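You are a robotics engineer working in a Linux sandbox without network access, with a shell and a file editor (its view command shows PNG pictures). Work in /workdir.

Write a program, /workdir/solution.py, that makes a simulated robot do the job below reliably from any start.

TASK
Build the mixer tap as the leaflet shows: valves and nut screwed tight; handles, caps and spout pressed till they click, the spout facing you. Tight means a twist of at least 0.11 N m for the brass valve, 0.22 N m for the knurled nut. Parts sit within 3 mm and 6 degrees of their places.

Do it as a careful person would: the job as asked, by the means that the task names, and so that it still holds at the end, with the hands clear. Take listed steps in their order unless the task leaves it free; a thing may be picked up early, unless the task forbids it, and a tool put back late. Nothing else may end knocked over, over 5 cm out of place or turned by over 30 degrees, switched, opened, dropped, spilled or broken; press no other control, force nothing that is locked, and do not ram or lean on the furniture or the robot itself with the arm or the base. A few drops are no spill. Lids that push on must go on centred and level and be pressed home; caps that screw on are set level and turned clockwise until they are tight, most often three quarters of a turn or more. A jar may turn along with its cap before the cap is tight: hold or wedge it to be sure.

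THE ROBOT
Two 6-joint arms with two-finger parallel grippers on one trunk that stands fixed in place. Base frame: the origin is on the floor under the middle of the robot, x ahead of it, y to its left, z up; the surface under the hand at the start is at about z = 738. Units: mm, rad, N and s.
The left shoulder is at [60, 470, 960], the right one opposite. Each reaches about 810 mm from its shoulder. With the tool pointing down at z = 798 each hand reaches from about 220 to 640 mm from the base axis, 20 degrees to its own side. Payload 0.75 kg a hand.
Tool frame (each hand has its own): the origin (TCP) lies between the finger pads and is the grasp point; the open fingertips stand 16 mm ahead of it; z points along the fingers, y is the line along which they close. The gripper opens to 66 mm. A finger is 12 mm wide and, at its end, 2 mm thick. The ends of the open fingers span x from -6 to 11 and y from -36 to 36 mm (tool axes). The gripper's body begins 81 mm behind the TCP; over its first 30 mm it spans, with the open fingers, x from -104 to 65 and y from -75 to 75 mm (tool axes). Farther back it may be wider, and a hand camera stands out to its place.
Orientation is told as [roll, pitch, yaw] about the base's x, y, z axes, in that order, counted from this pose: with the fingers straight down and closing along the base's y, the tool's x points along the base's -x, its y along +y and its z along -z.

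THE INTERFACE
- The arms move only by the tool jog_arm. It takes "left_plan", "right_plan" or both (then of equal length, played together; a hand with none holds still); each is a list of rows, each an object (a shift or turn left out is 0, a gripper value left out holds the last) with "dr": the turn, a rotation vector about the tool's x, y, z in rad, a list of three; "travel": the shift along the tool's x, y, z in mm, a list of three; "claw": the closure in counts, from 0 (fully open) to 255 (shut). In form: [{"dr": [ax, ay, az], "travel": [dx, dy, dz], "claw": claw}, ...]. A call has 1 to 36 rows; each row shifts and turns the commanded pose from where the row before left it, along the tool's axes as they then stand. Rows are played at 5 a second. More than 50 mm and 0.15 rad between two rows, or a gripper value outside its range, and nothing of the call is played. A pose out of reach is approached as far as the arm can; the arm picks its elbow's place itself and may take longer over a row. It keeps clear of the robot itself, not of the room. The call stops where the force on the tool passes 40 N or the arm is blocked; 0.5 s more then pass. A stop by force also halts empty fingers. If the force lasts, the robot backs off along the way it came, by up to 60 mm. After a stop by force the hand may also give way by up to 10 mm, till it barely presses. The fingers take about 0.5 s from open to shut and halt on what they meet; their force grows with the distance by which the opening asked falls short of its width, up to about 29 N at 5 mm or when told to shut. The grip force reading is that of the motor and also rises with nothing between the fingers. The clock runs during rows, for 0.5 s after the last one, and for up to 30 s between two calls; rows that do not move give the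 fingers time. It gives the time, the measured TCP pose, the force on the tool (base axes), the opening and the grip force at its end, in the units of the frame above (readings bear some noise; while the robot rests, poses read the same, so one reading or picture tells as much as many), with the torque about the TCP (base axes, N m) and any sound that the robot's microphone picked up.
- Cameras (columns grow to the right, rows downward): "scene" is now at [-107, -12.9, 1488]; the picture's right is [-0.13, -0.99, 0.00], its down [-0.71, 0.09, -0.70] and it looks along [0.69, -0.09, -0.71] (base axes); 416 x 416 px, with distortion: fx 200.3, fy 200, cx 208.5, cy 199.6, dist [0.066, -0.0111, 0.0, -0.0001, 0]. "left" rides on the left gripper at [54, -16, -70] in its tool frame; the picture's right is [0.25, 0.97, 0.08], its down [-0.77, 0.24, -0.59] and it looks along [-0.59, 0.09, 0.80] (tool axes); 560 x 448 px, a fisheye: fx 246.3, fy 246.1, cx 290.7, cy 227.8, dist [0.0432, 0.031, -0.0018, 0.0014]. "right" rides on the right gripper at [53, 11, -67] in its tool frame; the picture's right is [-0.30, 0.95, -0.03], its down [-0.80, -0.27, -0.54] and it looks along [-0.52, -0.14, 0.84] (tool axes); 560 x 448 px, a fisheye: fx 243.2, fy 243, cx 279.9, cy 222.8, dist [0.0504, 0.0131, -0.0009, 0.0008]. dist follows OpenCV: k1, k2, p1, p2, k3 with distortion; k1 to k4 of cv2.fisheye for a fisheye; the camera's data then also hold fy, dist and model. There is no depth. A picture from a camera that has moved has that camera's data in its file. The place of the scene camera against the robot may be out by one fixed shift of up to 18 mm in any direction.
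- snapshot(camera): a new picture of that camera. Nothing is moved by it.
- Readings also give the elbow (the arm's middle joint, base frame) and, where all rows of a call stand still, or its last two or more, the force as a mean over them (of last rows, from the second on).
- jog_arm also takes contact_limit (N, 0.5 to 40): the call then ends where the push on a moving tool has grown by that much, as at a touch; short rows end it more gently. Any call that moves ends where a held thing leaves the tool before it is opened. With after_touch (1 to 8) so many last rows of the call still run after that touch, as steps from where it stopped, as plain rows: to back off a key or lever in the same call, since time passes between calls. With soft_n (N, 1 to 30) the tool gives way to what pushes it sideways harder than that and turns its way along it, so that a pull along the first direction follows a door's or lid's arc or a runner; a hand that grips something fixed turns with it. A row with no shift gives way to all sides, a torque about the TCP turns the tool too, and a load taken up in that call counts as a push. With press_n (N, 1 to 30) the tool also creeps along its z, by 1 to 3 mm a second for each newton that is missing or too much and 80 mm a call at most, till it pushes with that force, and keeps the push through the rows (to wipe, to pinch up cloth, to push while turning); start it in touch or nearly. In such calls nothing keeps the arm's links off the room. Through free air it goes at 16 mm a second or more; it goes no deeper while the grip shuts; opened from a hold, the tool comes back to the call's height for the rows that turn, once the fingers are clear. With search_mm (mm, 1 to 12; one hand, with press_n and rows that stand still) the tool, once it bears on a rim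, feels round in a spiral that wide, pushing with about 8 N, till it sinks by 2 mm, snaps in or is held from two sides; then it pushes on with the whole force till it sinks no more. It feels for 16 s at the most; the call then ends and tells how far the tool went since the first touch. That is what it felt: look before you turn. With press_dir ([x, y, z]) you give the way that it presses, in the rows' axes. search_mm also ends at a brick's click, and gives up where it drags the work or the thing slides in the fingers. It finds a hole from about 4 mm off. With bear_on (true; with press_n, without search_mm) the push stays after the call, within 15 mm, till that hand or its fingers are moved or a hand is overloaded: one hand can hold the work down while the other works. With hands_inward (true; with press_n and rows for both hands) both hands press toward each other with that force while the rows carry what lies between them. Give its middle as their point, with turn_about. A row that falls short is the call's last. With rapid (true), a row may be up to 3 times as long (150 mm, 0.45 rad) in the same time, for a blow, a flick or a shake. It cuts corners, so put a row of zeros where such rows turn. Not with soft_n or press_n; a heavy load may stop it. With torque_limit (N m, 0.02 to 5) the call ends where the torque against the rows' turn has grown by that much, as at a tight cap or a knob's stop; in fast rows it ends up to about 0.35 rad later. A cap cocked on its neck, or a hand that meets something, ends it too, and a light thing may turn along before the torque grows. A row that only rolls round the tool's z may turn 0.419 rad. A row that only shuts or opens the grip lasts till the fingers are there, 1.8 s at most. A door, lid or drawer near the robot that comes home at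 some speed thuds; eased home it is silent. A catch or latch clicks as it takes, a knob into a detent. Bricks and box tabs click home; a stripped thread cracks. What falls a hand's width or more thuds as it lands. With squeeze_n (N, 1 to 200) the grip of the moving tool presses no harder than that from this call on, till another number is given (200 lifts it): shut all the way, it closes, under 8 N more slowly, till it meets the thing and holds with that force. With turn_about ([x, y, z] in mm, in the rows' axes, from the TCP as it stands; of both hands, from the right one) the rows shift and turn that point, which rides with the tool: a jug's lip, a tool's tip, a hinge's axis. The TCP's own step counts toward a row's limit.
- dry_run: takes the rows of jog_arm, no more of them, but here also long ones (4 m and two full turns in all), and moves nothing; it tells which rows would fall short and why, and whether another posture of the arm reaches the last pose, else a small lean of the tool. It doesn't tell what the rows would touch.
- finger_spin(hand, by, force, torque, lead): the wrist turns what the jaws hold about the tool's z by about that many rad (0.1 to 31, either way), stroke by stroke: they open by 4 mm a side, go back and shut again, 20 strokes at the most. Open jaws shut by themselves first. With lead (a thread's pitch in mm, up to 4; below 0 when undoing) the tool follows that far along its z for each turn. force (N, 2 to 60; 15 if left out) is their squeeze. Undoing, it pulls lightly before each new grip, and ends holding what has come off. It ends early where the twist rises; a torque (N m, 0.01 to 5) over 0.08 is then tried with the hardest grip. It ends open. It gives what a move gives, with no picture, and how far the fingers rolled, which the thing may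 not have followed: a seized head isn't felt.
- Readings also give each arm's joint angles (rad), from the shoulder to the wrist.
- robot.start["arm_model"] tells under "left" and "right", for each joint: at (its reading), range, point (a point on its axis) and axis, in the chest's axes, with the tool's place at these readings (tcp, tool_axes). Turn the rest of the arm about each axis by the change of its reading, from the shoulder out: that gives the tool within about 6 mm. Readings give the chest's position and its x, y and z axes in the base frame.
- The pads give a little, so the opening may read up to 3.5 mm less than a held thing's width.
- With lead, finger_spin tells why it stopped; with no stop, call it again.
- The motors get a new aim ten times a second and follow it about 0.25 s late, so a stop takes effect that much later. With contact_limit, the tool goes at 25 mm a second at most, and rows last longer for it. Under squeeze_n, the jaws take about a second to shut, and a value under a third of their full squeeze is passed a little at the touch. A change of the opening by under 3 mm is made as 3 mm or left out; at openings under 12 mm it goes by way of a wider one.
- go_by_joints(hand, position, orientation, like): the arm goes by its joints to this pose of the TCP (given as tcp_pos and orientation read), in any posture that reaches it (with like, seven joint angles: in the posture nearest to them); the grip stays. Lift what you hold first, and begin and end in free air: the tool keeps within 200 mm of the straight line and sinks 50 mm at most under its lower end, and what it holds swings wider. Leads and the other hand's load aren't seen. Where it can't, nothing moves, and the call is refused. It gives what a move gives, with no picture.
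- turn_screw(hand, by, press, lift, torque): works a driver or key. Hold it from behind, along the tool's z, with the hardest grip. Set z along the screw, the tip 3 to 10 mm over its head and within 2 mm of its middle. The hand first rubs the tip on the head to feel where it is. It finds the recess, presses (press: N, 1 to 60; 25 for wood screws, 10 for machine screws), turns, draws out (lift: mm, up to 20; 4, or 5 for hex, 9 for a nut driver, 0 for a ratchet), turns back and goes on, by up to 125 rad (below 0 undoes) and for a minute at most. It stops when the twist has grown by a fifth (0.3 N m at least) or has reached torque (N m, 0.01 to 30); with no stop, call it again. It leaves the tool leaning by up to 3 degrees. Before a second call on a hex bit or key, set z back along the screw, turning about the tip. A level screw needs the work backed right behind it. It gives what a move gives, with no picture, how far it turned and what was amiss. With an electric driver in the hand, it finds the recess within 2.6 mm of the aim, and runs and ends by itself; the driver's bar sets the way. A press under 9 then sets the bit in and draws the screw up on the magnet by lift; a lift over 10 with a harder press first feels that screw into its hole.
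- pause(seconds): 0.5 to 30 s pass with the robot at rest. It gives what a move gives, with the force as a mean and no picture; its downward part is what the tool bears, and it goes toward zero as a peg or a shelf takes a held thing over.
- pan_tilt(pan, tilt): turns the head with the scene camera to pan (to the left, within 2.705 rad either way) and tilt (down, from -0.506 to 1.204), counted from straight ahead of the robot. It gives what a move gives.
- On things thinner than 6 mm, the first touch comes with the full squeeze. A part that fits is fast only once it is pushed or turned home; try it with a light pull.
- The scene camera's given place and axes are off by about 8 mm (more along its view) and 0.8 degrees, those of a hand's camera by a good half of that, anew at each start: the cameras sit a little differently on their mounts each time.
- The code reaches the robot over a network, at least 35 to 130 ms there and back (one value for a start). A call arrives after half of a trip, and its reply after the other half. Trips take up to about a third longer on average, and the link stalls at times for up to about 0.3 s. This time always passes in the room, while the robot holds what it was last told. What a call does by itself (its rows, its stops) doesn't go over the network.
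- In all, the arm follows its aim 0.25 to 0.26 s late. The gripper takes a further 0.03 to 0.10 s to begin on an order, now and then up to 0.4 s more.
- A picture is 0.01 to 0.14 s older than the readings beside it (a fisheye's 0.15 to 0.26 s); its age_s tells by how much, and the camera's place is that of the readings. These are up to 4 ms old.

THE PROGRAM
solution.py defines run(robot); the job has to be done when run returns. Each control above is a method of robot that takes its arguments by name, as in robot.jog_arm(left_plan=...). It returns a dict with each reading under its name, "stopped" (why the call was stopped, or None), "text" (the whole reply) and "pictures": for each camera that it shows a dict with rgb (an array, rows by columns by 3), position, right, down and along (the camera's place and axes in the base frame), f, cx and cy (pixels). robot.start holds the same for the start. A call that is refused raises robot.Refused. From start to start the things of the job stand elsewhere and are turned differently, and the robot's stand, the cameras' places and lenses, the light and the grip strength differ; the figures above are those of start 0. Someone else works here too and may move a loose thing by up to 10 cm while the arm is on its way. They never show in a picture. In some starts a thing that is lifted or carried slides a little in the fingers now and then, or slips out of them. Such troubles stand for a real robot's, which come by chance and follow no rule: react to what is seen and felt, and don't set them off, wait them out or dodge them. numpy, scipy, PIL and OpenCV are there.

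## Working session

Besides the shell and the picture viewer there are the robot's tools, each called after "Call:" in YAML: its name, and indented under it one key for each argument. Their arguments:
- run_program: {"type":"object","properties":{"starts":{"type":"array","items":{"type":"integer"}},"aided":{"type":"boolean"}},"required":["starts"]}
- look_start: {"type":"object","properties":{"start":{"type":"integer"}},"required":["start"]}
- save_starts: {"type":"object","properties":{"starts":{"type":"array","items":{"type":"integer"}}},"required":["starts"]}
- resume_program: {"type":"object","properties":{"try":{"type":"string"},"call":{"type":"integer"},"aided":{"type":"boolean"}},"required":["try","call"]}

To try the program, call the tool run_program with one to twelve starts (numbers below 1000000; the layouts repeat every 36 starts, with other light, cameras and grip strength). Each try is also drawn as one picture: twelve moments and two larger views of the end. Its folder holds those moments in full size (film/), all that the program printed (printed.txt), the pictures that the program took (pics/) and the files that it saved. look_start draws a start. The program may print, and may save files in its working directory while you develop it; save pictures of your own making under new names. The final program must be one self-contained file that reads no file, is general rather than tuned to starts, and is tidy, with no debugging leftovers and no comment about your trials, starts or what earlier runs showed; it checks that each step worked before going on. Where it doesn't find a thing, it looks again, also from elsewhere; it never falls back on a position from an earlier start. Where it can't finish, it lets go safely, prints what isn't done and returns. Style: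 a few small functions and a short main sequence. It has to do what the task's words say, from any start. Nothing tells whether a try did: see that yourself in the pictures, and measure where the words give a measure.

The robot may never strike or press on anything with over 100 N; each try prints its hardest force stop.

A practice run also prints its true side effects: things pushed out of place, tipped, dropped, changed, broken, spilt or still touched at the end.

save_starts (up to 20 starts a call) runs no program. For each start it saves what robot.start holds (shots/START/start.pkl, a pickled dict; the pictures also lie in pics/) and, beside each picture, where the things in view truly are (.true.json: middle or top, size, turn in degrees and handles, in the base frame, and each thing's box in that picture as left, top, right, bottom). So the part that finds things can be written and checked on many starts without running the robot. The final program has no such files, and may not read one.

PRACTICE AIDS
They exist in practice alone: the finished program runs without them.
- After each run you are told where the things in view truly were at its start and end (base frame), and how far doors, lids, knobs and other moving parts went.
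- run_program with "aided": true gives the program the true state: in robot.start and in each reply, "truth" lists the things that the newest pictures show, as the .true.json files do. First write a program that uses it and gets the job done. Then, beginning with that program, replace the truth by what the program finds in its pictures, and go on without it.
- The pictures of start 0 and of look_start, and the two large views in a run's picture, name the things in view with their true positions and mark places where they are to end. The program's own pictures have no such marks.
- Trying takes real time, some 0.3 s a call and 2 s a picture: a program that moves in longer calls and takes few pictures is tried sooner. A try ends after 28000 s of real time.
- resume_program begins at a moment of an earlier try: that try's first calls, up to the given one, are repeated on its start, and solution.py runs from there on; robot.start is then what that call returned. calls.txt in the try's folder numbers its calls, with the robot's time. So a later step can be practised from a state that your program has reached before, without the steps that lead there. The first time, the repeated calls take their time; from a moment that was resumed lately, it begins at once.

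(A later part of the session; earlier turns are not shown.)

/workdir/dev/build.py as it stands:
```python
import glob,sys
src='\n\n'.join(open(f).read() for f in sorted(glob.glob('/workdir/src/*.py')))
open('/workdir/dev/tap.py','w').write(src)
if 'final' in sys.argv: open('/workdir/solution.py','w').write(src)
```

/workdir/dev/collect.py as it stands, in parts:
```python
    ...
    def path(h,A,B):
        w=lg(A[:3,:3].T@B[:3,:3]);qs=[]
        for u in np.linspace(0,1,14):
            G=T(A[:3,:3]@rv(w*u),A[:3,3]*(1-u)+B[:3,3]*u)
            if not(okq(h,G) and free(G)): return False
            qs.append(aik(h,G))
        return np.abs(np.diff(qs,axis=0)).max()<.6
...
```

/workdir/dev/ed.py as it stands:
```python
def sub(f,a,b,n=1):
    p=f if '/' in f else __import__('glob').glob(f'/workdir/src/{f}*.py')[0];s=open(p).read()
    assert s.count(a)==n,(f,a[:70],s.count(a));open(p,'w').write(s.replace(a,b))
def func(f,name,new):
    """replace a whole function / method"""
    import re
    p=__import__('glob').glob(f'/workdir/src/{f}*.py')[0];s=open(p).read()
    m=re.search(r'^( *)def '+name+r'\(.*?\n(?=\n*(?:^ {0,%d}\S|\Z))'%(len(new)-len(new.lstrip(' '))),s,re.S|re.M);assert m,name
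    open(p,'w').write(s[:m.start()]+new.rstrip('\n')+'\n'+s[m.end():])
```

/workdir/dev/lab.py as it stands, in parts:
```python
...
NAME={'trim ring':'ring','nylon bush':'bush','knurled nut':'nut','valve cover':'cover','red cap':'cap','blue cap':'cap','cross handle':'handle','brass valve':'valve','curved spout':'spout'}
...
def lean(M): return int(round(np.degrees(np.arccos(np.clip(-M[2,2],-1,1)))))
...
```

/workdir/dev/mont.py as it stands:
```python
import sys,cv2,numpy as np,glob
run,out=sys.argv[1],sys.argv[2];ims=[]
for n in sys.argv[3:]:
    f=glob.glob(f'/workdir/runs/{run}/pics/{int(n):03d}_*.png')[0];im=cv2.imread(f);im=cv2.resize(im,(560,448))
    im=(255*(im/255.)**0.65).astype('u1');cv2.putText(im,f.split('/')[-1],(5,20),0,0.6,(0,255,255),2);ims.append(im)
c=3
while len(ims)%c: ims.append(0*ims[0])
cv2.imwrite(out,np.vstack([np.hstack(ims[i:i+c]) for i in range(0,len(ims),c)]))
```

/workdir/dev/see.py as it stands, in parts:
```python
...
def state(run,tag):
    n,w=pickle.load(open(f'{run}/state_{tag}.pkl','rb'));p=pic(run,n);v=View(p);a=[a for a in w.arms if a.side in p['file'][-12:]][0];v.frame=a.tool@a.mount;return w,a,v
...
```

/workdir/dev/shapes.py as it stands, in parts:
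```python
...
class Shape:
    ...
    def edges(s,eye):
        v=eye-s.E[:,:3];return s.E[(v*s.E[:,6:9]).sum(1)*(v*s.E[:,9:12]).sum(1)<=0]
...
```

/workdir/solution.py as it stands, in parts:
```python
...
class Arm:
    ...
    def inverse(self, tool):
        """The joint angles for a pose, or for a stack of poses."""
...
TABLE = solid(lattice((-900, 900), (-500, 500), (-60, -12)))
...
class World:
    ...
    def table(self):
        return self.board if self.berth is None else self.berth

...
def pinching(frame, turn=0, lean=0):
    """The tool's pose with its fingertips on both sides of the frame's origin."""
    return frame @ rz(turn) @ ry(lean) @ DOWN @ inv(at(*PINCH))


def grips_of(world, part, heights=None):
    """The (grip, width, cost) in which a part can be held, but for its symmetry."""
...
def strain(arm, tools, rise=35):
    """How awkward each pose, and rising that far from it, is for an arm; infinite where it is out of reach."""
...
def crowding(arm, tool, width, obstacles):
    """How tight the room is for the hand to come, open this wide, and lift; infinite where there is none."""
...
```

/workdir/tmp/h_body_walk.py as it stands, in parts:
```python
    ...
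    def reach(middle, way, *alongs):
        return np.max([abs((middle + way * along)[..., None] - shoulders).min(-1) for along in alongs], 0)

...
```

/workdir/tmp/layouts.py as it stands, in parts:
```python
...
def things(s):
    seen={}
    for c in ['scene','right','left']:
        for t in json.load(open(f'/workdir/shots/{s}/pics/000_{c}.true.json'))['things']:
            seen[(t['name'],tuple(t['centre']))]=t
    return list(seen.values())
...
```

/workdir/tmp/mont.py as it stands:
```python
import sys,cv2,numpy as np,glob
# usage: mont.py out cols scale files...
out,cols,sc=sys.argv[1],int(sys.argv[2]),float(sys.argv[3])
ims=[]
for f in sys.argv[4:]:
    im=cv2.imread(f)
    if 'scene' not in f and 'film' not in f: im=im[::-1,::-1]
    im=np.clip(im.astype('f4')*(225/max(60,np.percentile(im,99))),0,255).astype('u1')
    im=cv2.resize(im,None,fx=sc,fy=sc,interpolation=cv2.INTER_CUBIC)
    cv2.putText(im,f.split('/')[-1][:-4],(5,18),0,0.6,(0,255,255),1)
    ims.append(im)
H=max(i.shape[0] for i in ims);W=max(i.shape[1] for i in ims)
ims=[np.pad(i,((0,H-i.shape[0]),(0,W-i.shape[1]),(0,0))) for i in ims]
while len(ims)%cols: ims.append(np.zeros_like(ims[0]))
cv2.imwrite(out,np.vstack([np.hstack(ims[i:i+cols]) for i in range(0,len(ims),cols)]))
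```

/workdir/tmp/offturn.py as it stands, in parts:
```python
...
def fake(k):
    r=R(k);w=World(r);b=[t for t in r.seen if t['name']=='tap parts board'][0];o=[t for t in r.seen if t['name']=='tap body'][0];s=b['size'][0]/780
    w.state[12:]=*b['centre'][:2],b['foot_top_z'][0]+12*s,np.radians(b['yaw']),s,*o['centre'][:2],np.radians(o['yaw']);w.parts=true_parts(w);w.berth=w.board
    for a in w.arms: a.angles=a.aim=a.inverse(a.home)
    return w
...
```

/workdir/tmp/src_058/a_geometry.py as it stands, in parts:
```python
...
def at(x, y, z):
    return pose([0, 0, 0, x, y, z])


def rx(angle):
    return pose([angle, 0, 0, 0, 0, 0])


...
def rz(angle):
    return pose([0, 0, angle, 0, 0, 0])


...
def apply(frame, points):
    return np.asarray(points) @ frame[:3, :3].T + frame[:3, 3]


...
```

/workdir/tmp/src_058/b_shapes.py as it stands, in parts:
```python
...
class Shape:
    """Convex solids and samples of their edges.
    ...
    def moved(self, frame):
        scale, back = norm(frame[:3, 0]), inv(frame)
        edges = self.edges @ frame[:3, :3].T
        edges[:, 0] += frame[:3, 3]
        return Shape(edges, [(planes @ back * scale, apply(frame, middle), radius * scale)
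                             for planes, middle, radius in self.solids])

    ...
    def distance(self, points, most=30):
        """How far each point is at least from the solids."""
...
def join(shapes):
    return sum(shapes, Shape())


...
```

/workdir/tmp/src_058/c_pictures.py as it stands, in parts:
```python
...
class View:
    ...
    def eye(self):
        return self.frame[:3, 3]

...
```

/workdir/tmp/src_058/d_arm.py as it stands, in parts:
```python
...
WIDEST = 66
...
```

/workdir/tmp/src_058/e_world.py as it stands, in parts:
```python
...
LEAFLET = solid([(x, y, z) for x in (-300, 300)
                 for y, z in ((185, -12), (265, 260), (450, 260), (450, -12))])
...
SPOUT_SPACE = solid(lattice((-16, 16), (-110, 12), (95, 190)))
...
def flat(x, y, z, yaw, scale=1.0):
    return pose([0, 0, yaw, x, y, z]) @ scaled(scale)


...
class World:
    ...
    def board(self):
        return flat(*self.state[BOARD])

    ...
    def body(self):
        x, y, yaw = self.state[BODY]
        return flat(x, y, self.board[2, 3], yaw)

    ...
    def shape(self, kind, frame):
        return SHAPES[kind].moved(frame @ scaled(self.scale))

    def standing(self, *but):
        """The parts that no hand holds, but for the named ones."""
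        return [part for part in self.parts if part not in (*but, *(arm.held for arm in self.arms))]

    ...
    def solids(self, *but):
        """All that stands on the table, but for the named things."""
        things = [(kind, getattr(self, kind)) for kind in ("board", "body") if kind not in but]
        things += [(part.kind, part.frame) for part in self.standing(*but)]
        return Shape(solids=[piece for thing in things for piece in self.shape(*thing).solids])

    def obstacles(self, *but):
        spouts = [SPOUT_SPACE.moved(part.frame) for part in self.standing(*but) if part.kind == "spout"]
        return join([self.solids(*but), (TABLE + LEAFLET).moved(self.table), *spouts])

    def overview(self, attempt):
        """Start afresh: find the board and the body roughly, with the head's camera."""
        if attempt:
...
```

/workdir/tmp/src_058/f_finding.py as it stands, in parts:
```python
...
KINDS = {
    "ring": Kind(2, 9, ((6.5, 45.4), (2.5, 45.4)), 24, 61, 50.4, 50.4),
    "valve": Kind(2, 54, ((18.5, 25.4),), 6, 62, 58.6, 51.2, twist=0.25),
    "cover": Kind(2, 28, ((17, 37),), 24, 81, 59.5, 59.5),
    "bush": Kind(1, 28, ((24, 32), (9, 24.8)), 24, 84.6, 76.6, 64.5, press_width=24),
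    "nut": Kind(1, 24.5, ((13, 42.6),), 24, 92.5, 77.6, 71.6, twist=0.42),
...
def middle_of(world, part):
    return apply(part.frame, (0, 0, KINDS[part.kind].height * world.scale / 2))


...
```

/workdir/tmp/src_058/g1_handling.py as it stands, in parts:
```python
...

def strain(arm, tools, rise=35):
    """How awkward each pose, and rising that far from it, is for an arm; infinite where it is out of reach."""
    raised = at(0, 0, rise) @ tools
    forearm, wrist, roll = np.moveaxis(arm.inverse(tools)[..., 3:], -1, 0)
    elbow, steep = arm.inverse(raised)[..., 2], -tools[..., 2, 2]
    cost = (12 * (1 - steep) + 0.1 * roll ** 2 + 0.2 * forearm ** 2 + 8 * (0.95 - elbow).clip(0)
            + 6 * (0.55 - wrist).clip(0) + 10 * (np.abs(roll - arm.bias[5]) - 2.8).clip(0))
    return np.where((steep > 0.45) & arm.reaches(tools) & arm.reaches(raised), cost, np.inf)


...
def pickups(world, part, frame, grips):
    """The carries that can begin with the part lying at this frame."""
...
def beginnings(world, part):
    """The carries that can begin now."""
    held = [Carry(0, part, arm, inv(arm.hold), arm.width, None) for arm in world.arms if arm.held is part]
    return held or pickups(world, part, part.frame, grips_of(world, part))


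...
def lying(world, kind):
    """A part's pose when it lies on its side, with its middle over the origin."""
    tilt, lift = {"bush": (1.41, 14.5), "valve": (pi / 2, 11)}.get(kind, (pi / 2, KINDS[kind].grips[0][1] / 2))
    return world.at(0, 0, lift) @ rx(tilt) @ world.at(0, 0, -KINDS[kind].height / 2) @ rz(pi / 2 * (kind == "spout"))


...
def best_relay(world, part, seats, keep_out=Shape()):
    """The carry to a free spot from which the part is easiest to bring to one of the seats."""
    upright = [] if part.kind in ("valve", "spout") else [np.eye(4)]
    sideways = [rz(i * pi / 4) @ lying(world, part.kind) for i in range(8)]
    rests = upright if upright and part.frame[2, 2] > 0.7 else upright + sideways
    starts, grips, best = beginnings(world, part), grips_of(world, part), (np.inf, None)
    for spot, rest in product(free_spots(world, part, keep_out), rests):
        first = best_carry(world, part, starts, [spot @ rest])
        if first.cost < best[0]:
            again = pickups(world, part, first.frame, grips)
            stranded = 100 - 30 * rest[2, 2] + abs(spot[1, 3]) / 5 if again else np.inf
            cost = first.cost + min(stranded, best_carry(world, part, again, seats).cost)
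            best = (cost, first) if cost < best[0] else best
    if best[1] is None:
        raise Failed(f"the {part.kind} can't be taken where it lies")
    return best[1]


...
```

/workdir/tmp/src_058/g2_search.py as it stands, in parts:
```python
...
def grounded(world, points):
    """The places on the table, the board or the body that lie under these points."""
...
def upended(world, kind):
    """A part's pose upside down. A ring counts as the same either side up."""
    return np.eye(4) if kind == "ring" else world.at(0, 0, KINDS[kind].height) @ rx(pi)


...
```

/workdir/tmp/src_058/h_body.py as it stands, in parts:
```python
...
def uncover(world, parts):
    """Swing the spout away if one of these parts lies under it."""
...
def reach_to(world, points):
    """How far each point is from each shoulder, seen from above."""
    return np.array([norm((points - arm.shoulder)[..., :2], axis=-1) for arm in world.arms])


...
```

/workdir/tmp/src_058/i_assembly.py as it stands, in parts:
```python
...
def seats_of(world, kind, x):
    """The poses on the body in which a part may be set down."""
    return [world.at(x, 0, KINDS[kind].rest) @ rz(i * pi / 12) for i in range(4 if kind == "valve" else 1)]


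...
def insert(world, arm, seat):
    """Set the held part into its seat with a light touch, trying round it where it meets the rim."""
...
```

View /workdir/tmp/m248.png

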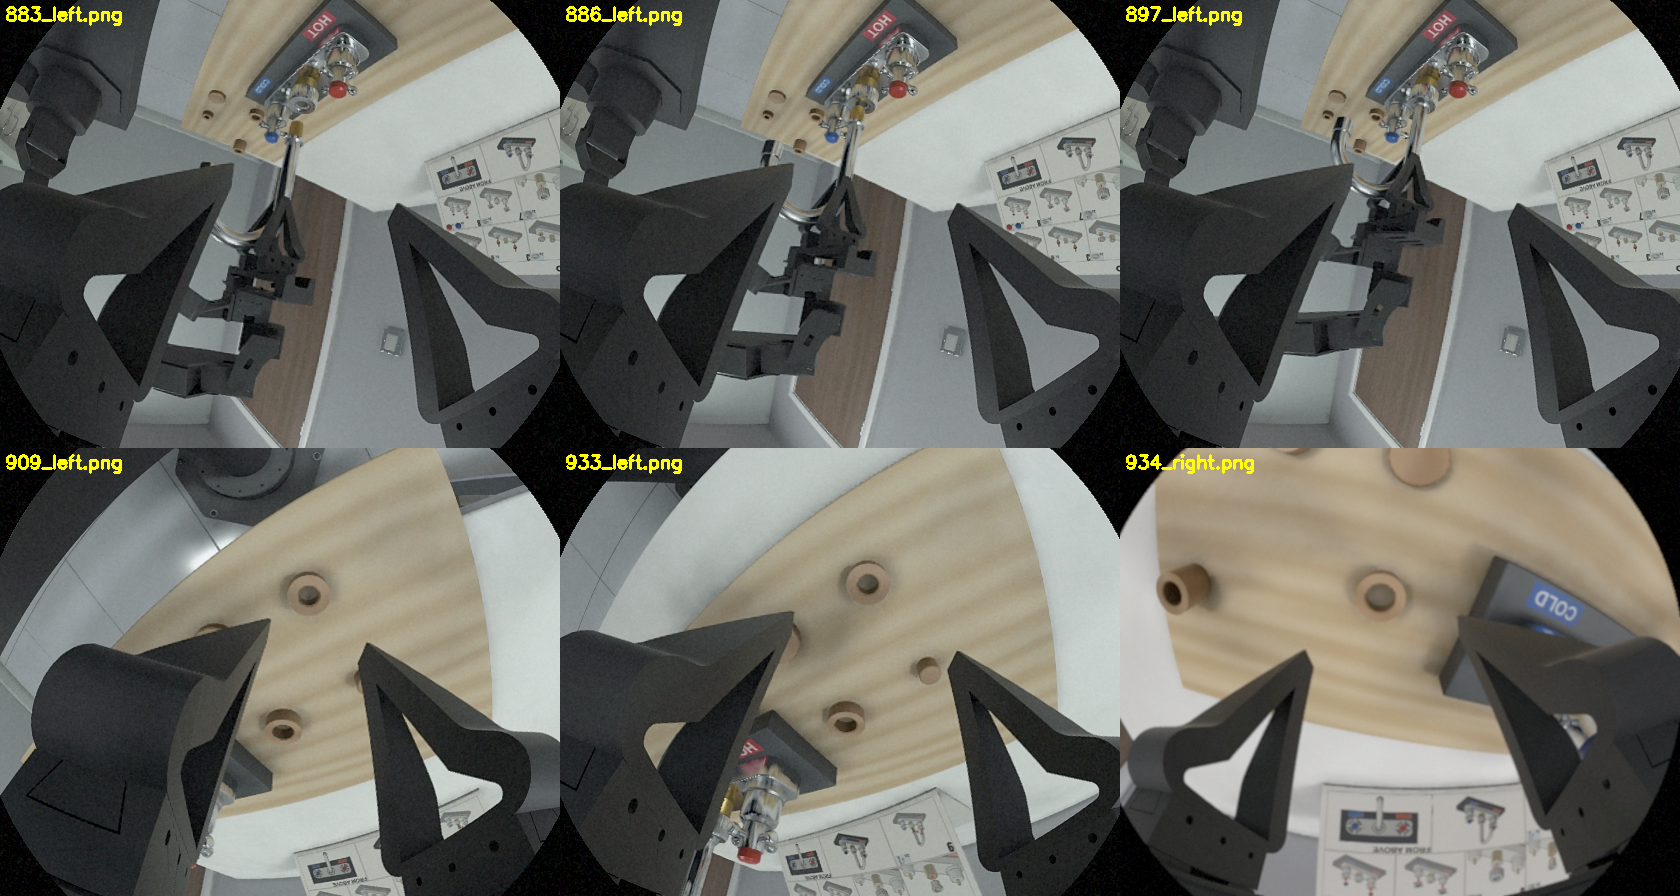

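```bash
cd /workdir; export OMP_NUM_THREADS=1 OPENBLAS_NUM_THREADS=1; cat tmp/layouts.py; sed -n 1,75p src/a_geometry.py; cat src/f_finding.py
cat > tmp/leaf.py <<'EOF'
import sys;sys.path[:0]=['/workdir/dev','/workdir/tmp']
from lab import *
from layouts import things
for k in range(36):
    T=things(k);b=[t for t in T if t['name']=='tap parts board'][0];L=[t for t in T if 'leaflet' in t['name']]
    B=flat(*b['centre'][:2],b['foot_top_z'][0],np.radians(b['yaw']))
    print(k,b['centre'],[ (apply(inv(B),l['centre']).round().tolist(),l['yaw']-b['yaw'],l['size'],l['tilt']) for l in L[:1]],{t['name'] for t in T}-set(NAME)-{'tap body','tap parts board','tap leaflet'})
EOF
python tmp/leaf.py
```

```text
import json,sys,numpy as np,cv2
def things(s):
    seen={}
    for c in ['scene','right','left']:
        for t in json.load(open(f'/workdir/shots/{s}/pics/000_{c}.true.json'))['things']:
            seen[(t['name'],tuple(t['centre']))]=t
    return list(seen.values())
if __name__=='__main__':
    ims=[]
    col={'tap body':(60,60,60),'brass valve':(0,180,220),'cross handle':(200,0,200),'valve cover':(0,160,0),'nylon bush':(255,200,0),'knurled nut':(0,0,0),'trim ring':(128,128,128),'red cap':(0,0,255),'blue cap':(255,0,0),'curved spout':(100,100,0),'tap parts board':(100,160,200),'tap leaflet':(200,200,200)}
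    for s in range(36):
        T=things(s); im=np.full((260,480,3),255,'u1')
        P=lambda p:(int(220-p[1]*0.42),int(330-p[0]*0.42))
        for sy in (470,-470): cv2.circle(im,P((60,sy)),int(585*.42),(220,220,255),1)
        b=[t for t in T if t['name']=='tap parts board'][0]; y=np.radians(b['yaw']); Rb=np.array([[np.cos(y),-np.sin(y)],[np.sin(y),np.cos(y)]]); sc=b['size'][0]/747
        line=f"{s:2d} n={len(T)} board {b['centre'][:2]} z{b['foot_top_z'][0]} yaw{b['yaw']} s={sc:.3f} "
        for t in T:
            y=np.radians(t['yaw']);R=np.array([[np.cos(y),-np.sin(y)],[np.sin(y),np.cos(y)]]);c=np.array(t['centre'][:2]);sz=t['size']
            if t['name']=='brass valve': sz=[sz[0],sz[2]]
            if t['name'] in('tap body','brass valve','tap parts board','curved spout','tap leaflet'):
                pts=[P(c+R@(np.array(k)*sz[:2]/2)) for k in [(1,1),(1,-1),(-1,-1),(-1,1)]]
                cv2.polylines(im,[np.array(pts)],True,col[t['name']],1)
                if t['name']=='tap body': cv2.line(im,pts[1],pts[2],(0,0,255),2)
            else: cv2.circle(im,P(c),int(sz[0]*.21),col.get(t['name'],(0,255,255)),1)
            if t['name']=='tap body': line+=f"body {t['centre'][:2]} yaw{t['yaw']} "
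            if (t['name'] not in('brass valve','curved spout') and t['tilt']>0) or (t['name']=='brass valve' and t['tilt']!=90) or t['name'] not in col: line+=f"[{t['name']} tilt {t['tilt']}] "
            elif t['foot_top_z'][0]<b['foot_top_z'][0]+4 and t['name'] not in('tap parts board','tap leaflet'): line+=f"({t['name']} off) "
        print(line)
        cv2.putText(im,str(s),(5,20),0,0.7,(0,0,0),2);cv2.rectangle(im,(0,0),(479,259),(0,0,0))
        ims.append(im)
    for k in range(2):
        cv2.imwrite(f'/workdir/tmp/lay{k}.png',np.vstack([np.hstack(ims[k*18+i*3:k*18+i*3+3]) for i in range(6)]))
"""Build the mixer tap.

The board, the body and the parts are found by fitting their outlines to the pictures. The same
fits tell how far each arm's joint readings are off. Sizes are nominal: they are multiplied by one
common scale, which is measured as well. Units are mm, rad and N; poses are 4 x 4 matrices.
"""
from collections import Counter
from copy import copy
from dataclasses import dataclass, replace
from itertools import combinations, product

import cv2
import numpy as np
from numpy import pi
from numpy.linalg import inv, norm
from scipy.spatial import ConvexHull
from scipy.spatial.transform import Rotation


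class Failed(Exception):
    """A step did not work."""


# ---------------------------------------------------------------- poses

def pose(vector):
    """The pose with this rotation vector and shift."""
    out = np.eye(4)
    out[:3, :3] = cv2.Rodrigues(np.array(vector[:3], float))[0]
    out[:3, 3] = vector[3:]
    return out


def at(x, y, z):
    return pose([0, 0, 0, x, y, z])


def rx(angle):
    return pose([angle, 0, 0, 0, 0, 0])


def ry(angle):
    return pose([0, angle, 0, 0, 0, 0])


def rz(angle):
    return pose([0, 0, angle, 0, 0, 0])


def scaled(scale):
    return np.diag([scale, scale, scale, 1.0])


def turn_of(frame):
    return Rotation.from_matrix(frame[:3, :3]).as_rotvec()


def yaw_of(frame):
    return np.arctan2(frame[1, 0], frame[0, 0])


def wrap(angle):
    return (angle + pi) % (2 * pi) - pi


def apply(frame, points):
    return np.asarray(points) @ frame[:3, :3].T + frame[:3, 3]


def between(start, end, share):
    """The pose that lies this share of the straight way from start to end."""
    return at(*(end - start)[:3, 3] * share) @ start @ pose([*turn_of(inv(start) @ end) * share, 0, 0, 0])


DOWN = ry(pi)
# ---------------------------------------------------------------- finding the parts

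@dataclass
class Kind:
    """What the hands need to know of one kind of part.

    grips: pairs of a height at which it can be held and its width there. sides: its symmetry.
    entry, rest, level: the height of its foot over the board where it first meets the tap,
    where it comes to rest by itself, and where it is home.
    """
    count: int
    height: float
    grips: tuple
    sides: int
    entry: float
    rest: float
    level: float
    twist: float = 0
    press_width: float = None
    clicks: bool = False


KINDS = {
    "ring": Kind(2, 9, ((6.5, 45.4), (2.5, 45.4)), 24, 61, 50.4, 50.4),
    "valve": Kind(2, 54, ((18.5, 25.4),), 6, 62, 58.6, 51.2, twist=0.25),
    "cover": Kind(2, 28, ((17, 37),), 24, 81, 59.5, 59.5),
    "bush": Kind(1, 28, ((24, 32), (9, 24.8)), 24, 84.6, 76.6, 64.5, press_width=24),
    "nut": Kind(1, 24.5, ((13, 42.6),), 24, 92.5, 77.6, 71.6, twist=0.42),
    "handle": Kind(2, 25, ((20, 24), (8, 24)), 4, 105, 89, 88, press_width=17, clicks=True),
    "cap": Kind(2, 15, ((12, 20.6), (4, 20.6)), 24, 113, 109.8, 108.8, press_width=5, clicks=True),
    "spout": Kind(1, 187, ((120, 18.2), (70, 18.2)), 1, 96, 69.5, 68.5, clicks=True),
}

# The leaflet's order: each part's kind, its colour and its place along the body.
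STEPS = [("ring", "grey", -80), ("ring", "grey", 80), ("valve", "brass", -80), ("valve", "brass", 80),
         ("cover", "grey", -80), ("cover", "grey", 80), ("bush", "grey", 0), ("nut", "grey", 0),
         ("handle", "grey", -80), ("handle", "grey", 80), ("cap", "red", -80), ("cap", "blue", 80),
         ("spout", "chrome", 0)]


def fit_part(world, kind, frame, pivot, views, sigmas, others=Shape()):
    """A fit of a part's turn about the pivot and of its shift, and the pose for its result."""
    size, about = scaled(world.scale), inv(at(*pivot)) @ frame
    cameras = [inv(view.frame) for view in views]

    def placed(x):
        return at(*pivot) @ pose(x) @ about

    outlines = [(view, view.outline(SHAPES[kind], frame @ size, others)) for view in views]
    return Fit(outlines, lambda x: cameras @ (placed(x) @ size), np.zeros(6), spread_of(sigmas)), placed


def middle_of(world, part):
    return apply(part.frame, (0, 0, KINDS[part.kind].height * world.scale / 2))


def seat_of(world, part):
    """The part's pose on the body if it sits in one of its seats, else None."""
    kind, seen = KINDS[part.kind], inv(world.body) @ part.frame
    x, y, z = seen[:3, 3] / world.scale
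    if z < kind.rest + 4 + (kind.rest - kind.level) / 3 and seen[2, 2] > np.cos(0.15):
        for name, _, place in STEPS:
            if name == part.kind and np.hypot(x - place, y) < 3.5:
                return flat(place * world.scale, 0, seen[2, 3], yaw_of(seen))
    return None


def refit(world, part, views, sigmas):
    """Bring a part's pose up to date; tells how well it matches."""
    for share in (1, 0.3):
        fit, placed = fit_part(world, part.kind, part.frame, middle_of(world, part), views,
                               np.multiply(sigmas, share), world.solids(part))
        fit = fit.search(3000, 3, 1.5)
        part.frame = placed(fit.x)
    return fit.support


def beside_fingers(arm, view):
    """A view that was just taken, placed in an arm's tool frame."""
    placed = View(view.lens)
    placed.frame = inv(arm.tool) @ view.frame
    placed.cover = join(FINGER_SOLID.moved(frame @ at(dx, 0, 0.5))
                        for frame in finger_frames(arm.width) for dx in (-1, 1))
    return placed


def refit_hold(world, arm, views, hold):
    """See how the held part sits in the fingers, given how it sat; tells how well it matches."""
    def match(frame, *rounds):
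        for sigmas in rounds:
            fit, placed = fit_part(world, arm.held.kind, frame, PINCH, views, sigmas)
            fit.spread[:3, :3] += np.outer(frame[:3, 2], frame[:3, 2]) * spin ** 2
            fit = fit.search(3000, 3, 1.5, (4, 2))
            frame = placed(fit.x)
        return fit.support, frame

    long, spin = arm.held.kind == "spout", 0.05 * (arm.held.kind == "handle")
    fine = 0.012, 0.015, 0.02, 1, 0.5, 1
    wide = 0.02 + 0.06 * long * abs(hold[0, 2]), 0.1, 0.1, 4, 0.5, 4
    support, arm.hold = match(hold, fine, fine)
    swings = np.arange(-3, 4) * 0.2 if support < 0.45 else [0]
    slides = range(-16, 33, 8) if long else [0]
    slid = max((match(at(*PINCH) @ ry(swing) @ inv(at(*PINCH)) @ hold @ at(0, 0, -slide), wide, fine)
                for swing, slide in product(swings, slides)), key=lambda pair: pair[0])
    if slid[0] > max(0.35, support + (0.02 if long else 0.07)):
        support, arm.hold = slid
    return support


def calibrate(arm):
    """Bring an arm home, and find its camera's true seat."""
    arm.anchor()
    for turn in (0, 0.5, -0.5):
        arm.move(arm.home @ rz(turn), 35)
        views, widths = [], []
        for width in (20, 50, WIDEST):
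            arm.open(width)
            views.append(arm.view())
            widths.append(arm.width)
        mount, support = fit_mount(views, widths, arm.mount)
        if support > 0.65:
            arm.mount = mount
            return
    raise Failed(f"the {arm.side} camera does not show its fingers")


def viewpoint(world, arm, target, distance, yaw):
    """A free pose from which the hand's camera sees the target, turned by about this yaw."""
    obstacles, points = world.obstacles(), world.load_points(arm)
    ahead = np.arctan2(*(target - arm.shoulder)[1::-1])
    choices = product((0, 30, 60, 100, 150), (0, 0.25, 0.5, 0.75), np.arange(-4, 5) * 0.4)
    for more, lean, turn in sorted(choices, key=lambda c: c[0] / 60 + 2 * c[1] + abs(c[2])):
        tool = (at(*target) @ rz(ahead) @ ry(-lean) @ rz(yaw + turn - ahead) @ DOWN
                @ at(distance / 8 - 35, 0, -distance - more))
        if arm.reaches(tool) and obstacles.distance(apply(tool, points)).min() > 25 and world.route(arm, tool).plain():
            return tool
    return None


def stand_by(world, arm):
    """Bring a hand to where it sees the tap from its own side, out of the other one's way."""
    ahead = np.arctan2(*(world.body[:3, 3] - arm.shoulder)[1::-1])
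    ahead = -arm.sign * np.clip(-arm.sign * ahead, 0.85, 1.1)
    arm.open()
    for away, lean in product((210, 260, 310, 360), (0.75, 0.95, 0.55)):
        tool = at(*world.body[:3, 3]) @ rz(ahead) @ at(-away, 0, 310) @ ry(-lean) @ DOWN
        path = arm.reaches(tool) and world.route(arm, tool).plain()
        if path:
            arm.follow(path)
            return
    raise Failed("no hand can watch the tap")


def survey(world, attempt):
    """Pictures of the whole board from both hands, from other places at each attempt."""
    places = [(90, 0, 0), (70, -170, 0), (230, -170, 0), (400, -170, 0), (380, -90, -1.6), (340, 50, -1.6),
              (330, 110, 0), (110, 110, 0), *((x, -50, 1.6) for x in range(20, 501, 120))]
    stands, views = [], []
    for arm, (x, y, yaw) in product(world.arms, places + np.sin(2.4 * attempt) * np.array((40, 20, 0.5))):
        tool = viewpoint(world, arm, apply(world.board, (-arm.sign * x, y, 0)), 150, -arm.sign * yaw)
        if tool is not None:
            world.travel(arm, tool)
            stands.append((world.look(arm, wide=True), copy(arm)))
    world.read_labels([view for view, _ in stands if view.located])
    for view, board in [(view, world.board) for view, arm in stands if world.locate(arm, view, not view.located)]:
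        drift = world.board @ inv(board)
        view.frame, view.cover = drift @ view.frame, view.cover.moved(drift)
        views.append(view)
    return views
0 [485.0, -106.0, 759.0] [] set()
1 [477.0, -124.0, 752.0] [] set()
2 [488.0, -67.0, 752.0] [] set()
3 [402.0, -87.0, 767.0] [] set()
4 [450.0, -119.0, 751.0] [([25.0, 331.0, 132.0], -6.0, [420.0, 193.0, 265.0], 0)] set()
5 [471.0, -29.0, 752.0] [] set()
6 [448.0, -85.0, 750.0] [] set()
7 [454.0, -36.0, 760.0] [] set()
8 [462.0, -109.0, 753.0] [] set()
9 [470.0, -33.0, 760.0] [] set()
10 [444.0, -100.0, 752.0] [] set()
11 [504.0, -91.0, 769.0] [] set()
12 [475.0, -48.0, 763.0] [] set()
13 [380.0, 164.0, 754.0] [([-100.0, 339.0, 133.0], -7.0, [420.0, 193.0, 265.0], 0)] set()
14 [454.0, 27.0, 761.0] [] set()
15 [430.0, 159.0, 759.0] [] set()
16 [420.0, -147.0, 757.0] [([-10.0, 317.0, 133.0], -5.0, [420.0, 193.0, 265.0], 0)] set()
17 [471.0, 49.0, 769.0] [] set()
18 [440.0, -171.0, 767.0] [] set()
19 [467.0, -71.0, 763.0] [] set()
20 [433.0, -57.0, 761.0] [] set()
21 [532.0, 28.0, 758.0] [] set()
22 [406.0, -114.0, 765.0] [([-48.0, 299.0, 133.0], 3.0, [420.0, 193.0, 265.0], 0)] set()
23 [404.0, -47.0, 757.0] [] set()
24 [455.0, -67.0, 756.0] [] set()
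25 [426.0, -27.0, 753.0] [([44.0, 335.0, 132.0], -14.0, [420.0, 193.0, 265.0], 0)] set()
26 [432.0, -42.0, 768.0] [] set()
27 [444.0, -76.0, 752.0] [] set()
28 [400.0, -139.0, 750.0] [([106.0, 325.0, 133.0], -4.0, [420.0, 193.0, 265.0], 0)] set()
29 [484.0, -27.0, 756.0] [] set()
30 [511.0, -95.0, 757.0] [] set()
31 [481.0, -106.0, 763.0] [] set()
32 [520.0, -38.0, 768.0] [] set()
33 [471.0, 111.0, 752.0] [] set()
34 [466.0, -125.0, 763.0] [([28.0, 341.0, 133.0], 11.0, [420.0, 193.0, 265.0], 0)] set()
35 [421.0, -24.0, 764.0] [] set()
```

```bash
cd /workdir; python dev/mont.py 058_start262 tmp/m262.png 149 151 191 193 197 199 201 203 205
```

```text
(no output)
```

View /workdir/tmp/m262.png

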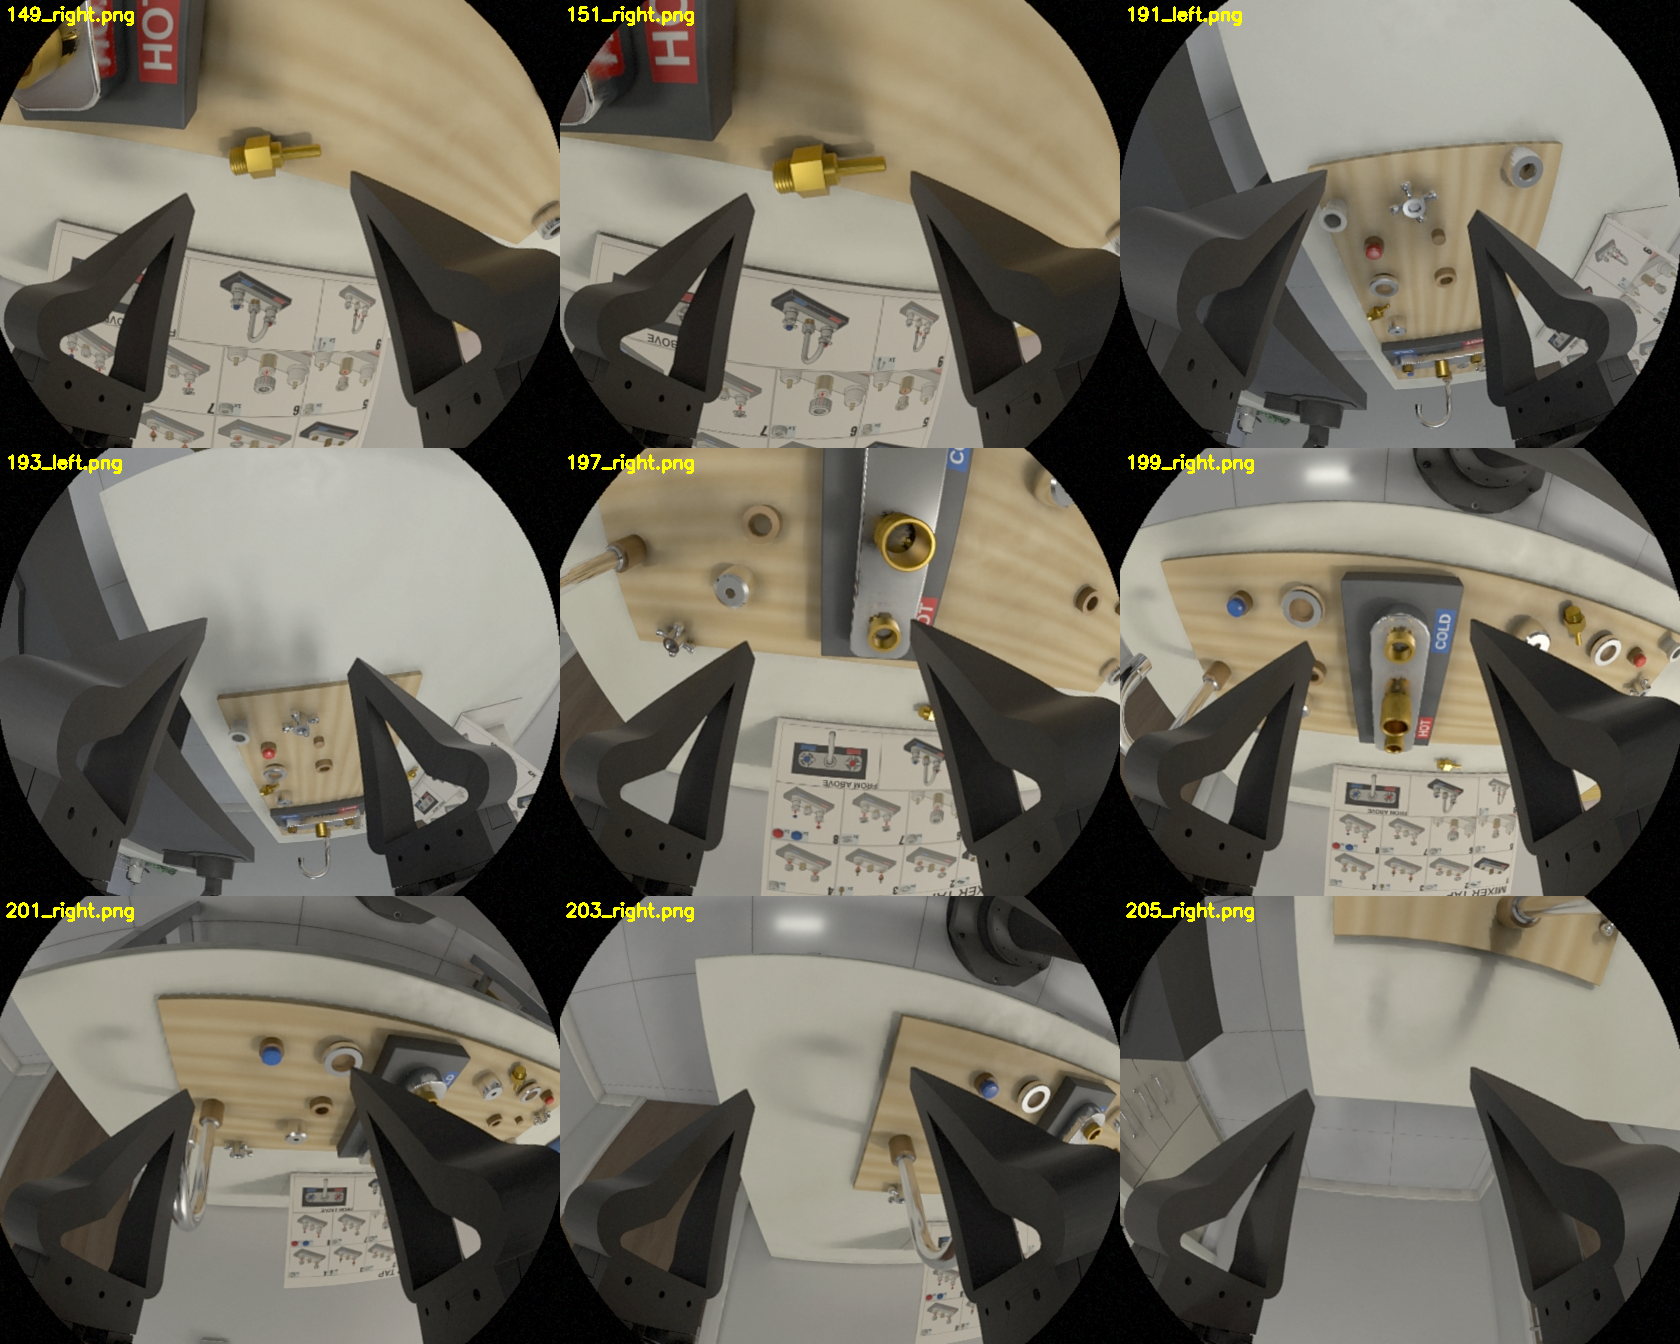

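```bash
cd /workdir; export OMP_NUM_THREADS=1 OPENBLAS_NUM_THREADS=1
cat > tmp/v262.py <<'EOF'
import sys;sys.path[:0]=['/workdir/dev','/workdir/tmp']
from offturn import *
import offturn;offturn.LOG=[]
w=fake(10);w.state[17:20]=452,-130,-pi/2
v=[p for p in w.parts if p.kind=='valve'];w.parts.remove(v[0]);v=v[1]
v.frame=at(629,-71,743)@rz(np.radians(173))@rx(pi/2)@w.at(0,0,-27)
print(apply(inv(w.board),middle_of(w,v)),v.frame[:3,2])
print('with leaflet',[(c.arm.side,round(c.cost,1),round(c.width),lean(v.frame@c.grip)) for c in beginnings(w,v)])
tap.LEAFLET=tap.LEAFLET.moved(at(0,30,0))
print('30 back',[(c.arm.side,round(c.cost,1),round(c.width),lean(v.frame@c.grip)) for c in beginnings(w,v)])
seats=[w.body@s for s in seats_of(w,'valve',80)];print(best_relay(w,v,seats).cost)
EOF
python tmp/v262.py
cat > tmp/mc.py <<'EOF'
import sys;sys.path[:0]=['/workdir/dev','/workdir/tmp']
from offturn import *
import offturn;offturn.LOG=[]
def case(i):
    rng=np.random.default_rng(i);k=i%36;w=fake(k)
    p=rng.choice([p for p in w.parts if p.kind!='spout'])
    for _ in range(100):
        a=rng.uniform(0,2*pi);d=rng.exponential(50);c=middle_of(w,p)+d*np.array([np.cos(a),np.sin(a),0])
        l=apply(inv(w.board),c)
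        if l[1]>215 or l[1]<-230 or abs(l[0])>520: continue
        ways=['side'] if p.kind=='valve' else ['up'] if p.kind=='ring' else ['up','down'] if p.kind=='handle' else ['up','down','side']
        way=rng.choice(ways);F=at(*grounded(w,[c])[0])@rz(rng.uniform(0,2*pi))@dict(up=np.eye(4),down=upended(w,p.kind),side=lying(w,p.kind))[way]
        if F[2,3]>w.board[2,3]+40 or grounded(w,[c])[0,2]>w.board[2,3]+1: continue
        if w.solids(p).distance(w.shape(p.kind,F).edges[:,0]+(0,0,1.5)).min()>0: break
    p.frame=F
    return w,p,way,l
def one(i):
    w,p,way,l=case(i);offturn.LOG=[]
    try:
        uncover(w,[p])
        b=beginnings(w,p)
    except Failed as e: b=[]
    gap=Shape(solids=w.solids(p).solids[1:]).distance(w.shape(p.kind,p.frame).edges[:,0]).min()
    return i,p.kind,str(way),l.round().astype(int).tolist(),round(reach_to(w,middle_of(w,p)).min()),round(gap),len(b)
if __name__=='__main__':
    from multiprocessing import Pool
    R_=Pool(2).map(one,range(int(sys.argv[1])))
    bad=[r for r in R_ if not r[-1]];print(len(bad),len(R_))
    for r in bad: print(*r)
EOF
time python tmp/mc.py 720
```

```text
[-19.3 186.3  -0.2] [0.1 1.  0. ]
with leaflet []
30 back []
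23 720
48 cap down [301, -150, 14] 277 30 0
107 cap down [254, -220, 14] 244 30 0
112 handle down [23, 177, 12] 666 19 0
138 bush down [-146, 133, 13] 743 25 0
158 handle up [-266, 179, 12] 600 30 0
190 valve side [16, 174, 11] 666 30 0
255 handle down [339, -27, 11] 278 8 0
263 cover down [-5, 139, 13] 704 30 0
268 cover side [169, -215, 13] 219 30 0
279 valve side [-74, 141, 11] 698 22 0
338 valve side [-113, 196, 11] 676 30 0
349 ring up [261, -225, 12] 233 30 0
363 cap side [330, 49, 14] 354 4 0
394 valve side [72, 180, 10] 639 19 0
423 valve side [-58, 183, 11] 729 30 0
433 valve side [265, -50, 10] 380 5 0
438 ring up [-153, 180, 12] 692 30 0
504 cover up [-86, 213, 14] 774 30 0
540 valve side [-152, 101, 12] 698 30 0
544 handle up [104, 185, 12] 643 30 0
635 cover up [35, -225, 13] 392 30 0
653 handle up [-8, 128, 12] 701 30 0
671 valve side [123, 189, 10] 626 30 0Traceback (most recent call last):
  File "/workdir/tmp/v262.py", line 11, in <module>
    seats=[w.body@s for s in seats_of(w,'valve',80)];print(best_relay(w,v,seats).cost)
                                                           ~~~~~~~~~~^^^^^^^^^^^
  File "/workdir/dev/tap.py", line 1220, in best_relay
    raise Failed(f"the {part.kind} can't be taken where it lies")
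tap.Failed: the valve can't be taken where it lies

real	3m12.913s
user	6m8.843s
sys	0m3.973s
```

```bash
cd /workdir; md5sum solution.py; export OMP_NUM_THREADS=1 OPENBLAS_NUM_THREADS=1
cat > tmp/v262.py <<'EOF'
import sys;sys.path[:0]=['/workdir/dev','/workdir/tmp']
from offturn import *
import offturn;offturn.LOG=[]
w=fake(10);w.state[17:20]=452,-130,-pi/2
v=[p for p in w.parts if p.kind=='valve'];w.parts.remove(v[0]);v=v[1]
v.frame=at(629,-71,743)@rz(np.radians(173))@rx(pi/2)@w.at(0,0,-27)
a=w.arms[1]
for g,wd,c in grips_of(w,v):
    for i in range(6):
        t=v.frame@rz(i*pi/3)@g;s=strain(a,t)
        if s<np.inf:
            print(round(wd),i,lean(t),round(float(s),1),a.inverse(t).round(2).tolist(),{n:round(crowding(a,t,wd+10,o),1) for n,o in dict(sol=w.solids(v),tab=TABLE.moved(w.table),leaf=LEAFLET.moved(w.table),leaf30=LEAFLET.moved(w.table@at(0,30,0))).items()})
print('free turns')
for ln in range(0,70,10):
    print(ln,[ (d,round(float(strain(a,t))),round(min(99,crowding(a,t,66,w.solids(v)+TABLE.moved(w.table))))) for d in range(-30,100,15) for t in [pinching(at(*middle_of(w,v)),np.radians(d),-np.radians(ln))] if strain(a,t)<np.inf])
EOF
python tmp/v262.py
```

```text
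2eabe6af9254f193387854c503c445d4  solution.py
24 3 62 7.9 [0.72, 1.1, 1.2, -2.01, 0.44, 0.9] {'sol': inf, 'tab': inf, 'leaf': inf, 'leaf30': 0.0}
24 3 61 6.6 [0.78, 1.16, 1.04, -1.57, 0.59, 0.49] {'sol': inf, 'tab': inf, 'leaf': inf, 'leaf30': 0.0}
24 0 61 7.3 [0.77, 1.15, 1.07, -1.59, 0.59, -2.63] {'sol': inf, 'tab': inf, 'leaf': inf, 'leaf30': 0.0}
24 0 62 8.4 [0.71, 1.1, 1.21, -2.04, 0.43, -2.22] {'sol': inf, 'tab': inf, 'leaf': inf, 'leaf30': 0.0}
free turns
0 []
10 []
20 []
30 []
40 [(15, 4, 0), (30, 4, 0), (45, 4, 0)]
50 [(15, 6, 99), (60, 5, 99)]
60 [(15, 8, 99), (60, 7, 99)]
```

```bash
cd /workdir; export OMP_NUM_THREADS=1 OPENBLAS_NUM_THREADS=1
cat > tmp/e_odd.py <<'EOF'
import sys;sys.path.insert(0,'/workdir/dev')
from ed import *
sub('g1','''def strain(arm, tools, rise=35):''','''def skew_grips(world, part):
    """Pinches from any side: good enough to shift a part that no proper grip can reach."""
    points, found = world.shape(part.kind, part.frame).edges[:, 0], []
    place = at(*apply(part.frame, (0, 0, KINDS[part.kind].grips[0][0] * world.scale)))
    for turn, lean in np.radians(list(product(range(0, 360, 10), range(-55, 56, 10)))):
        tool = pinching(place, turn, lean)
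        x, y, z = apply(inv(tool), points).T
        caught = y[(z < 16) & (np.abs(x - 3) < 9.5 - 0.28 * z)]
        if len(caught) and 15 < np.ptp(caught) < WIDEST - 10:
            offset = (caught.max() + caught.min()) / 2
            found.append((inv(part.frame) @ tool @ at(0, offset, 0), np.ptp(caught), np.ptp(caught) + 2 * abs(offset)))
    return found


def strain(arm, tools, rise=35):''')
sub('g1','''    starts, grips, best = beginnings(world, part), grips_of(world, part), (np.inf, None)
''','''    starts = beginnings(world, part) or pickups(world, part, part.frame, skew_grips(world, part))
    grips, best = grips_of(world, part), (np.inf, None)
''')
func('e_','obstacles','''    def obstacles(self, *but):
        """What the arms keep off. The leaflet can't begin before a part that lies behind the board."""
        spouts = [SPOUT_SPACE.moved(part.frame) for part in self.standing(*but) if part.kind == "spout"]
        back = sum(np.clip(apply(inv(self.table), middle_of(self, part))[1] - 150, 0, 60) for part in but)
        return join([self.solids(*but), (TABLE + LEAFLET).moved(self.table @ at(0, back, 0)), *spouts])
''')
EOF
python tmp/e_odd.py; grep -n "obstacles(" src/*.py | cut -c1-150; python dev/build.py
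cat > tmp/v262.py <<'EOF'
import sys;sys.path[:0]=['/workdir/dev','/workdir/tmp']
from offturn import *
import offturn;offturn.LOG=[]
w=fake(10);w.state[17:20]=452,-130,-pi/2
v=[p for p in w.parts if p.kind=='valve'];w.parts.remove(v[0]);v=v[1]
for yaw in (173,-7,150,200):
    v.frame=at(629,-71,743)@rz(np.radians(yaw))@rx(pi/2)@w.at(0,0,-27)
    t=time.time();S=sorted(pickups(w,v,v.frame,skew_grips(w,v)),key=lambda c:c.cost);t1=time.time()-t
    f=lambda c:(c.arm.side[0],round(c.cost,1),round(c.width,1),lean(v.frame@c.grip),'skew',round(np.degrees(np.arcsin(c.grip[2,1]))),'tilt',round(np.degrees(np.arcsin((v.frame@c.grip)[2,1]))))
    print(yaw,len(beginnings(w,v)),len(S),round(t1,1),[f(c) for c in S[:8]])
    seats=[w.body@s for s in seats_of(w,'valve',80)];t=time.time()
    try: print('  ',f(best_relay(w,v,seats)),time.time()-t)
    except Failed as e: print(e)
EOF
python tmp/v262.py | sed 's/np.float64//g'
```

```text
src/e_world.py:89:    def obstacles(self, *but):
src/e_world.py:192:        return Route(arm, self.load_points(arm), self.obstacles(), goal)
src/f_finding.py:129:    obstacles, points = world.obstacles(), world.load_points(arm)
src/g1_handling.py:91:    obstacles, found = world.obstacles(part), []
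src/g1_handling.py:107:    kind, obstacles, best = KINDS[part.kind], world.obstacles(part), Carry(np.inf, part, None, None, 0, None)
src/g1_handling.py:158:    obstacles = world.obstacles(part)
src/h_body.py:53:    cost, grip = best_grip(arm, spout.frame @ turns, grips, WIDEST, world.obstacles(spout))
src/h_body.py:87:            options.append((*best_grip(arm, frames, grips, width, world.obstacles()), width))
src/h_body.py:174:    cost, grip, arm = min(((*best_grip(arm, frames, grips, WIDEST, world.obstacles()), arm) for arm in world.arms),
173 0 5 0.6 [('r', (35.4), (28.5), 35, 'skew', -33, 'tilt', 0), ('r', (35.8), (28.8), 35, 'skew', 33, 'tilt', 0), ('r', (38.3), (31.1), 35, 'skew', 43, 'tilt', 0), ('r', (40.2), (32.5), 35, 'skew', 53, 'tilt', 0), ('r', (43.3), (39.2), 35, 'skew', 63, 'tilt', 0)]
   ('r', (39.2), (28.5), 35, 'skew', -33, 'tilt', 0) 7.101269960403442
-7 0 0 0.6 []
the valve can't be taken where it lies
150 2 6 0.7 [('r', (27.4), (23.4), 35, 'skew', 0, 'tilt', 0), ('r', (27.7), (24.6), 35, 'skew', 10, 'tilt', 0), ('r', (28.7), (25.5), 35, 'skew', 20, 'tilt', 0), ('r', (30.0), (24.6), 35, 'skew', -10, 'tilt', 0), ('r', (33.4), (27.9), 35, 'skew', 30, 'tilt', 0), ('r', (37.7), (30.6), 35, 'skew', 40, 'tilt', 0)]
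   ('r', (8.0), (23.8), 40, 'skew', 0, 'tilt', 0) 5.5883238315582275
200 1 5 0.5 [('r', (41.7), (35.7), 35, 'skew', 60, 'tilt', 0), ('r', (43.2), (38.8), 35, 'skew', -60, 'tilt', 0), ('r', (57.8), (46.4), 35, 'skew', 70, 'tilt', 0), ('r', (69.8), (51.8), 35, 'skew', 80, 'tilt', 0), ('r', (69.9), (51.8), 36, 'skew', 80, 'tilt', 9)]
   ('r', (8.7), (50.5), 40, 'skew', 90, 'tilt', 0) 13.41393256187439
```

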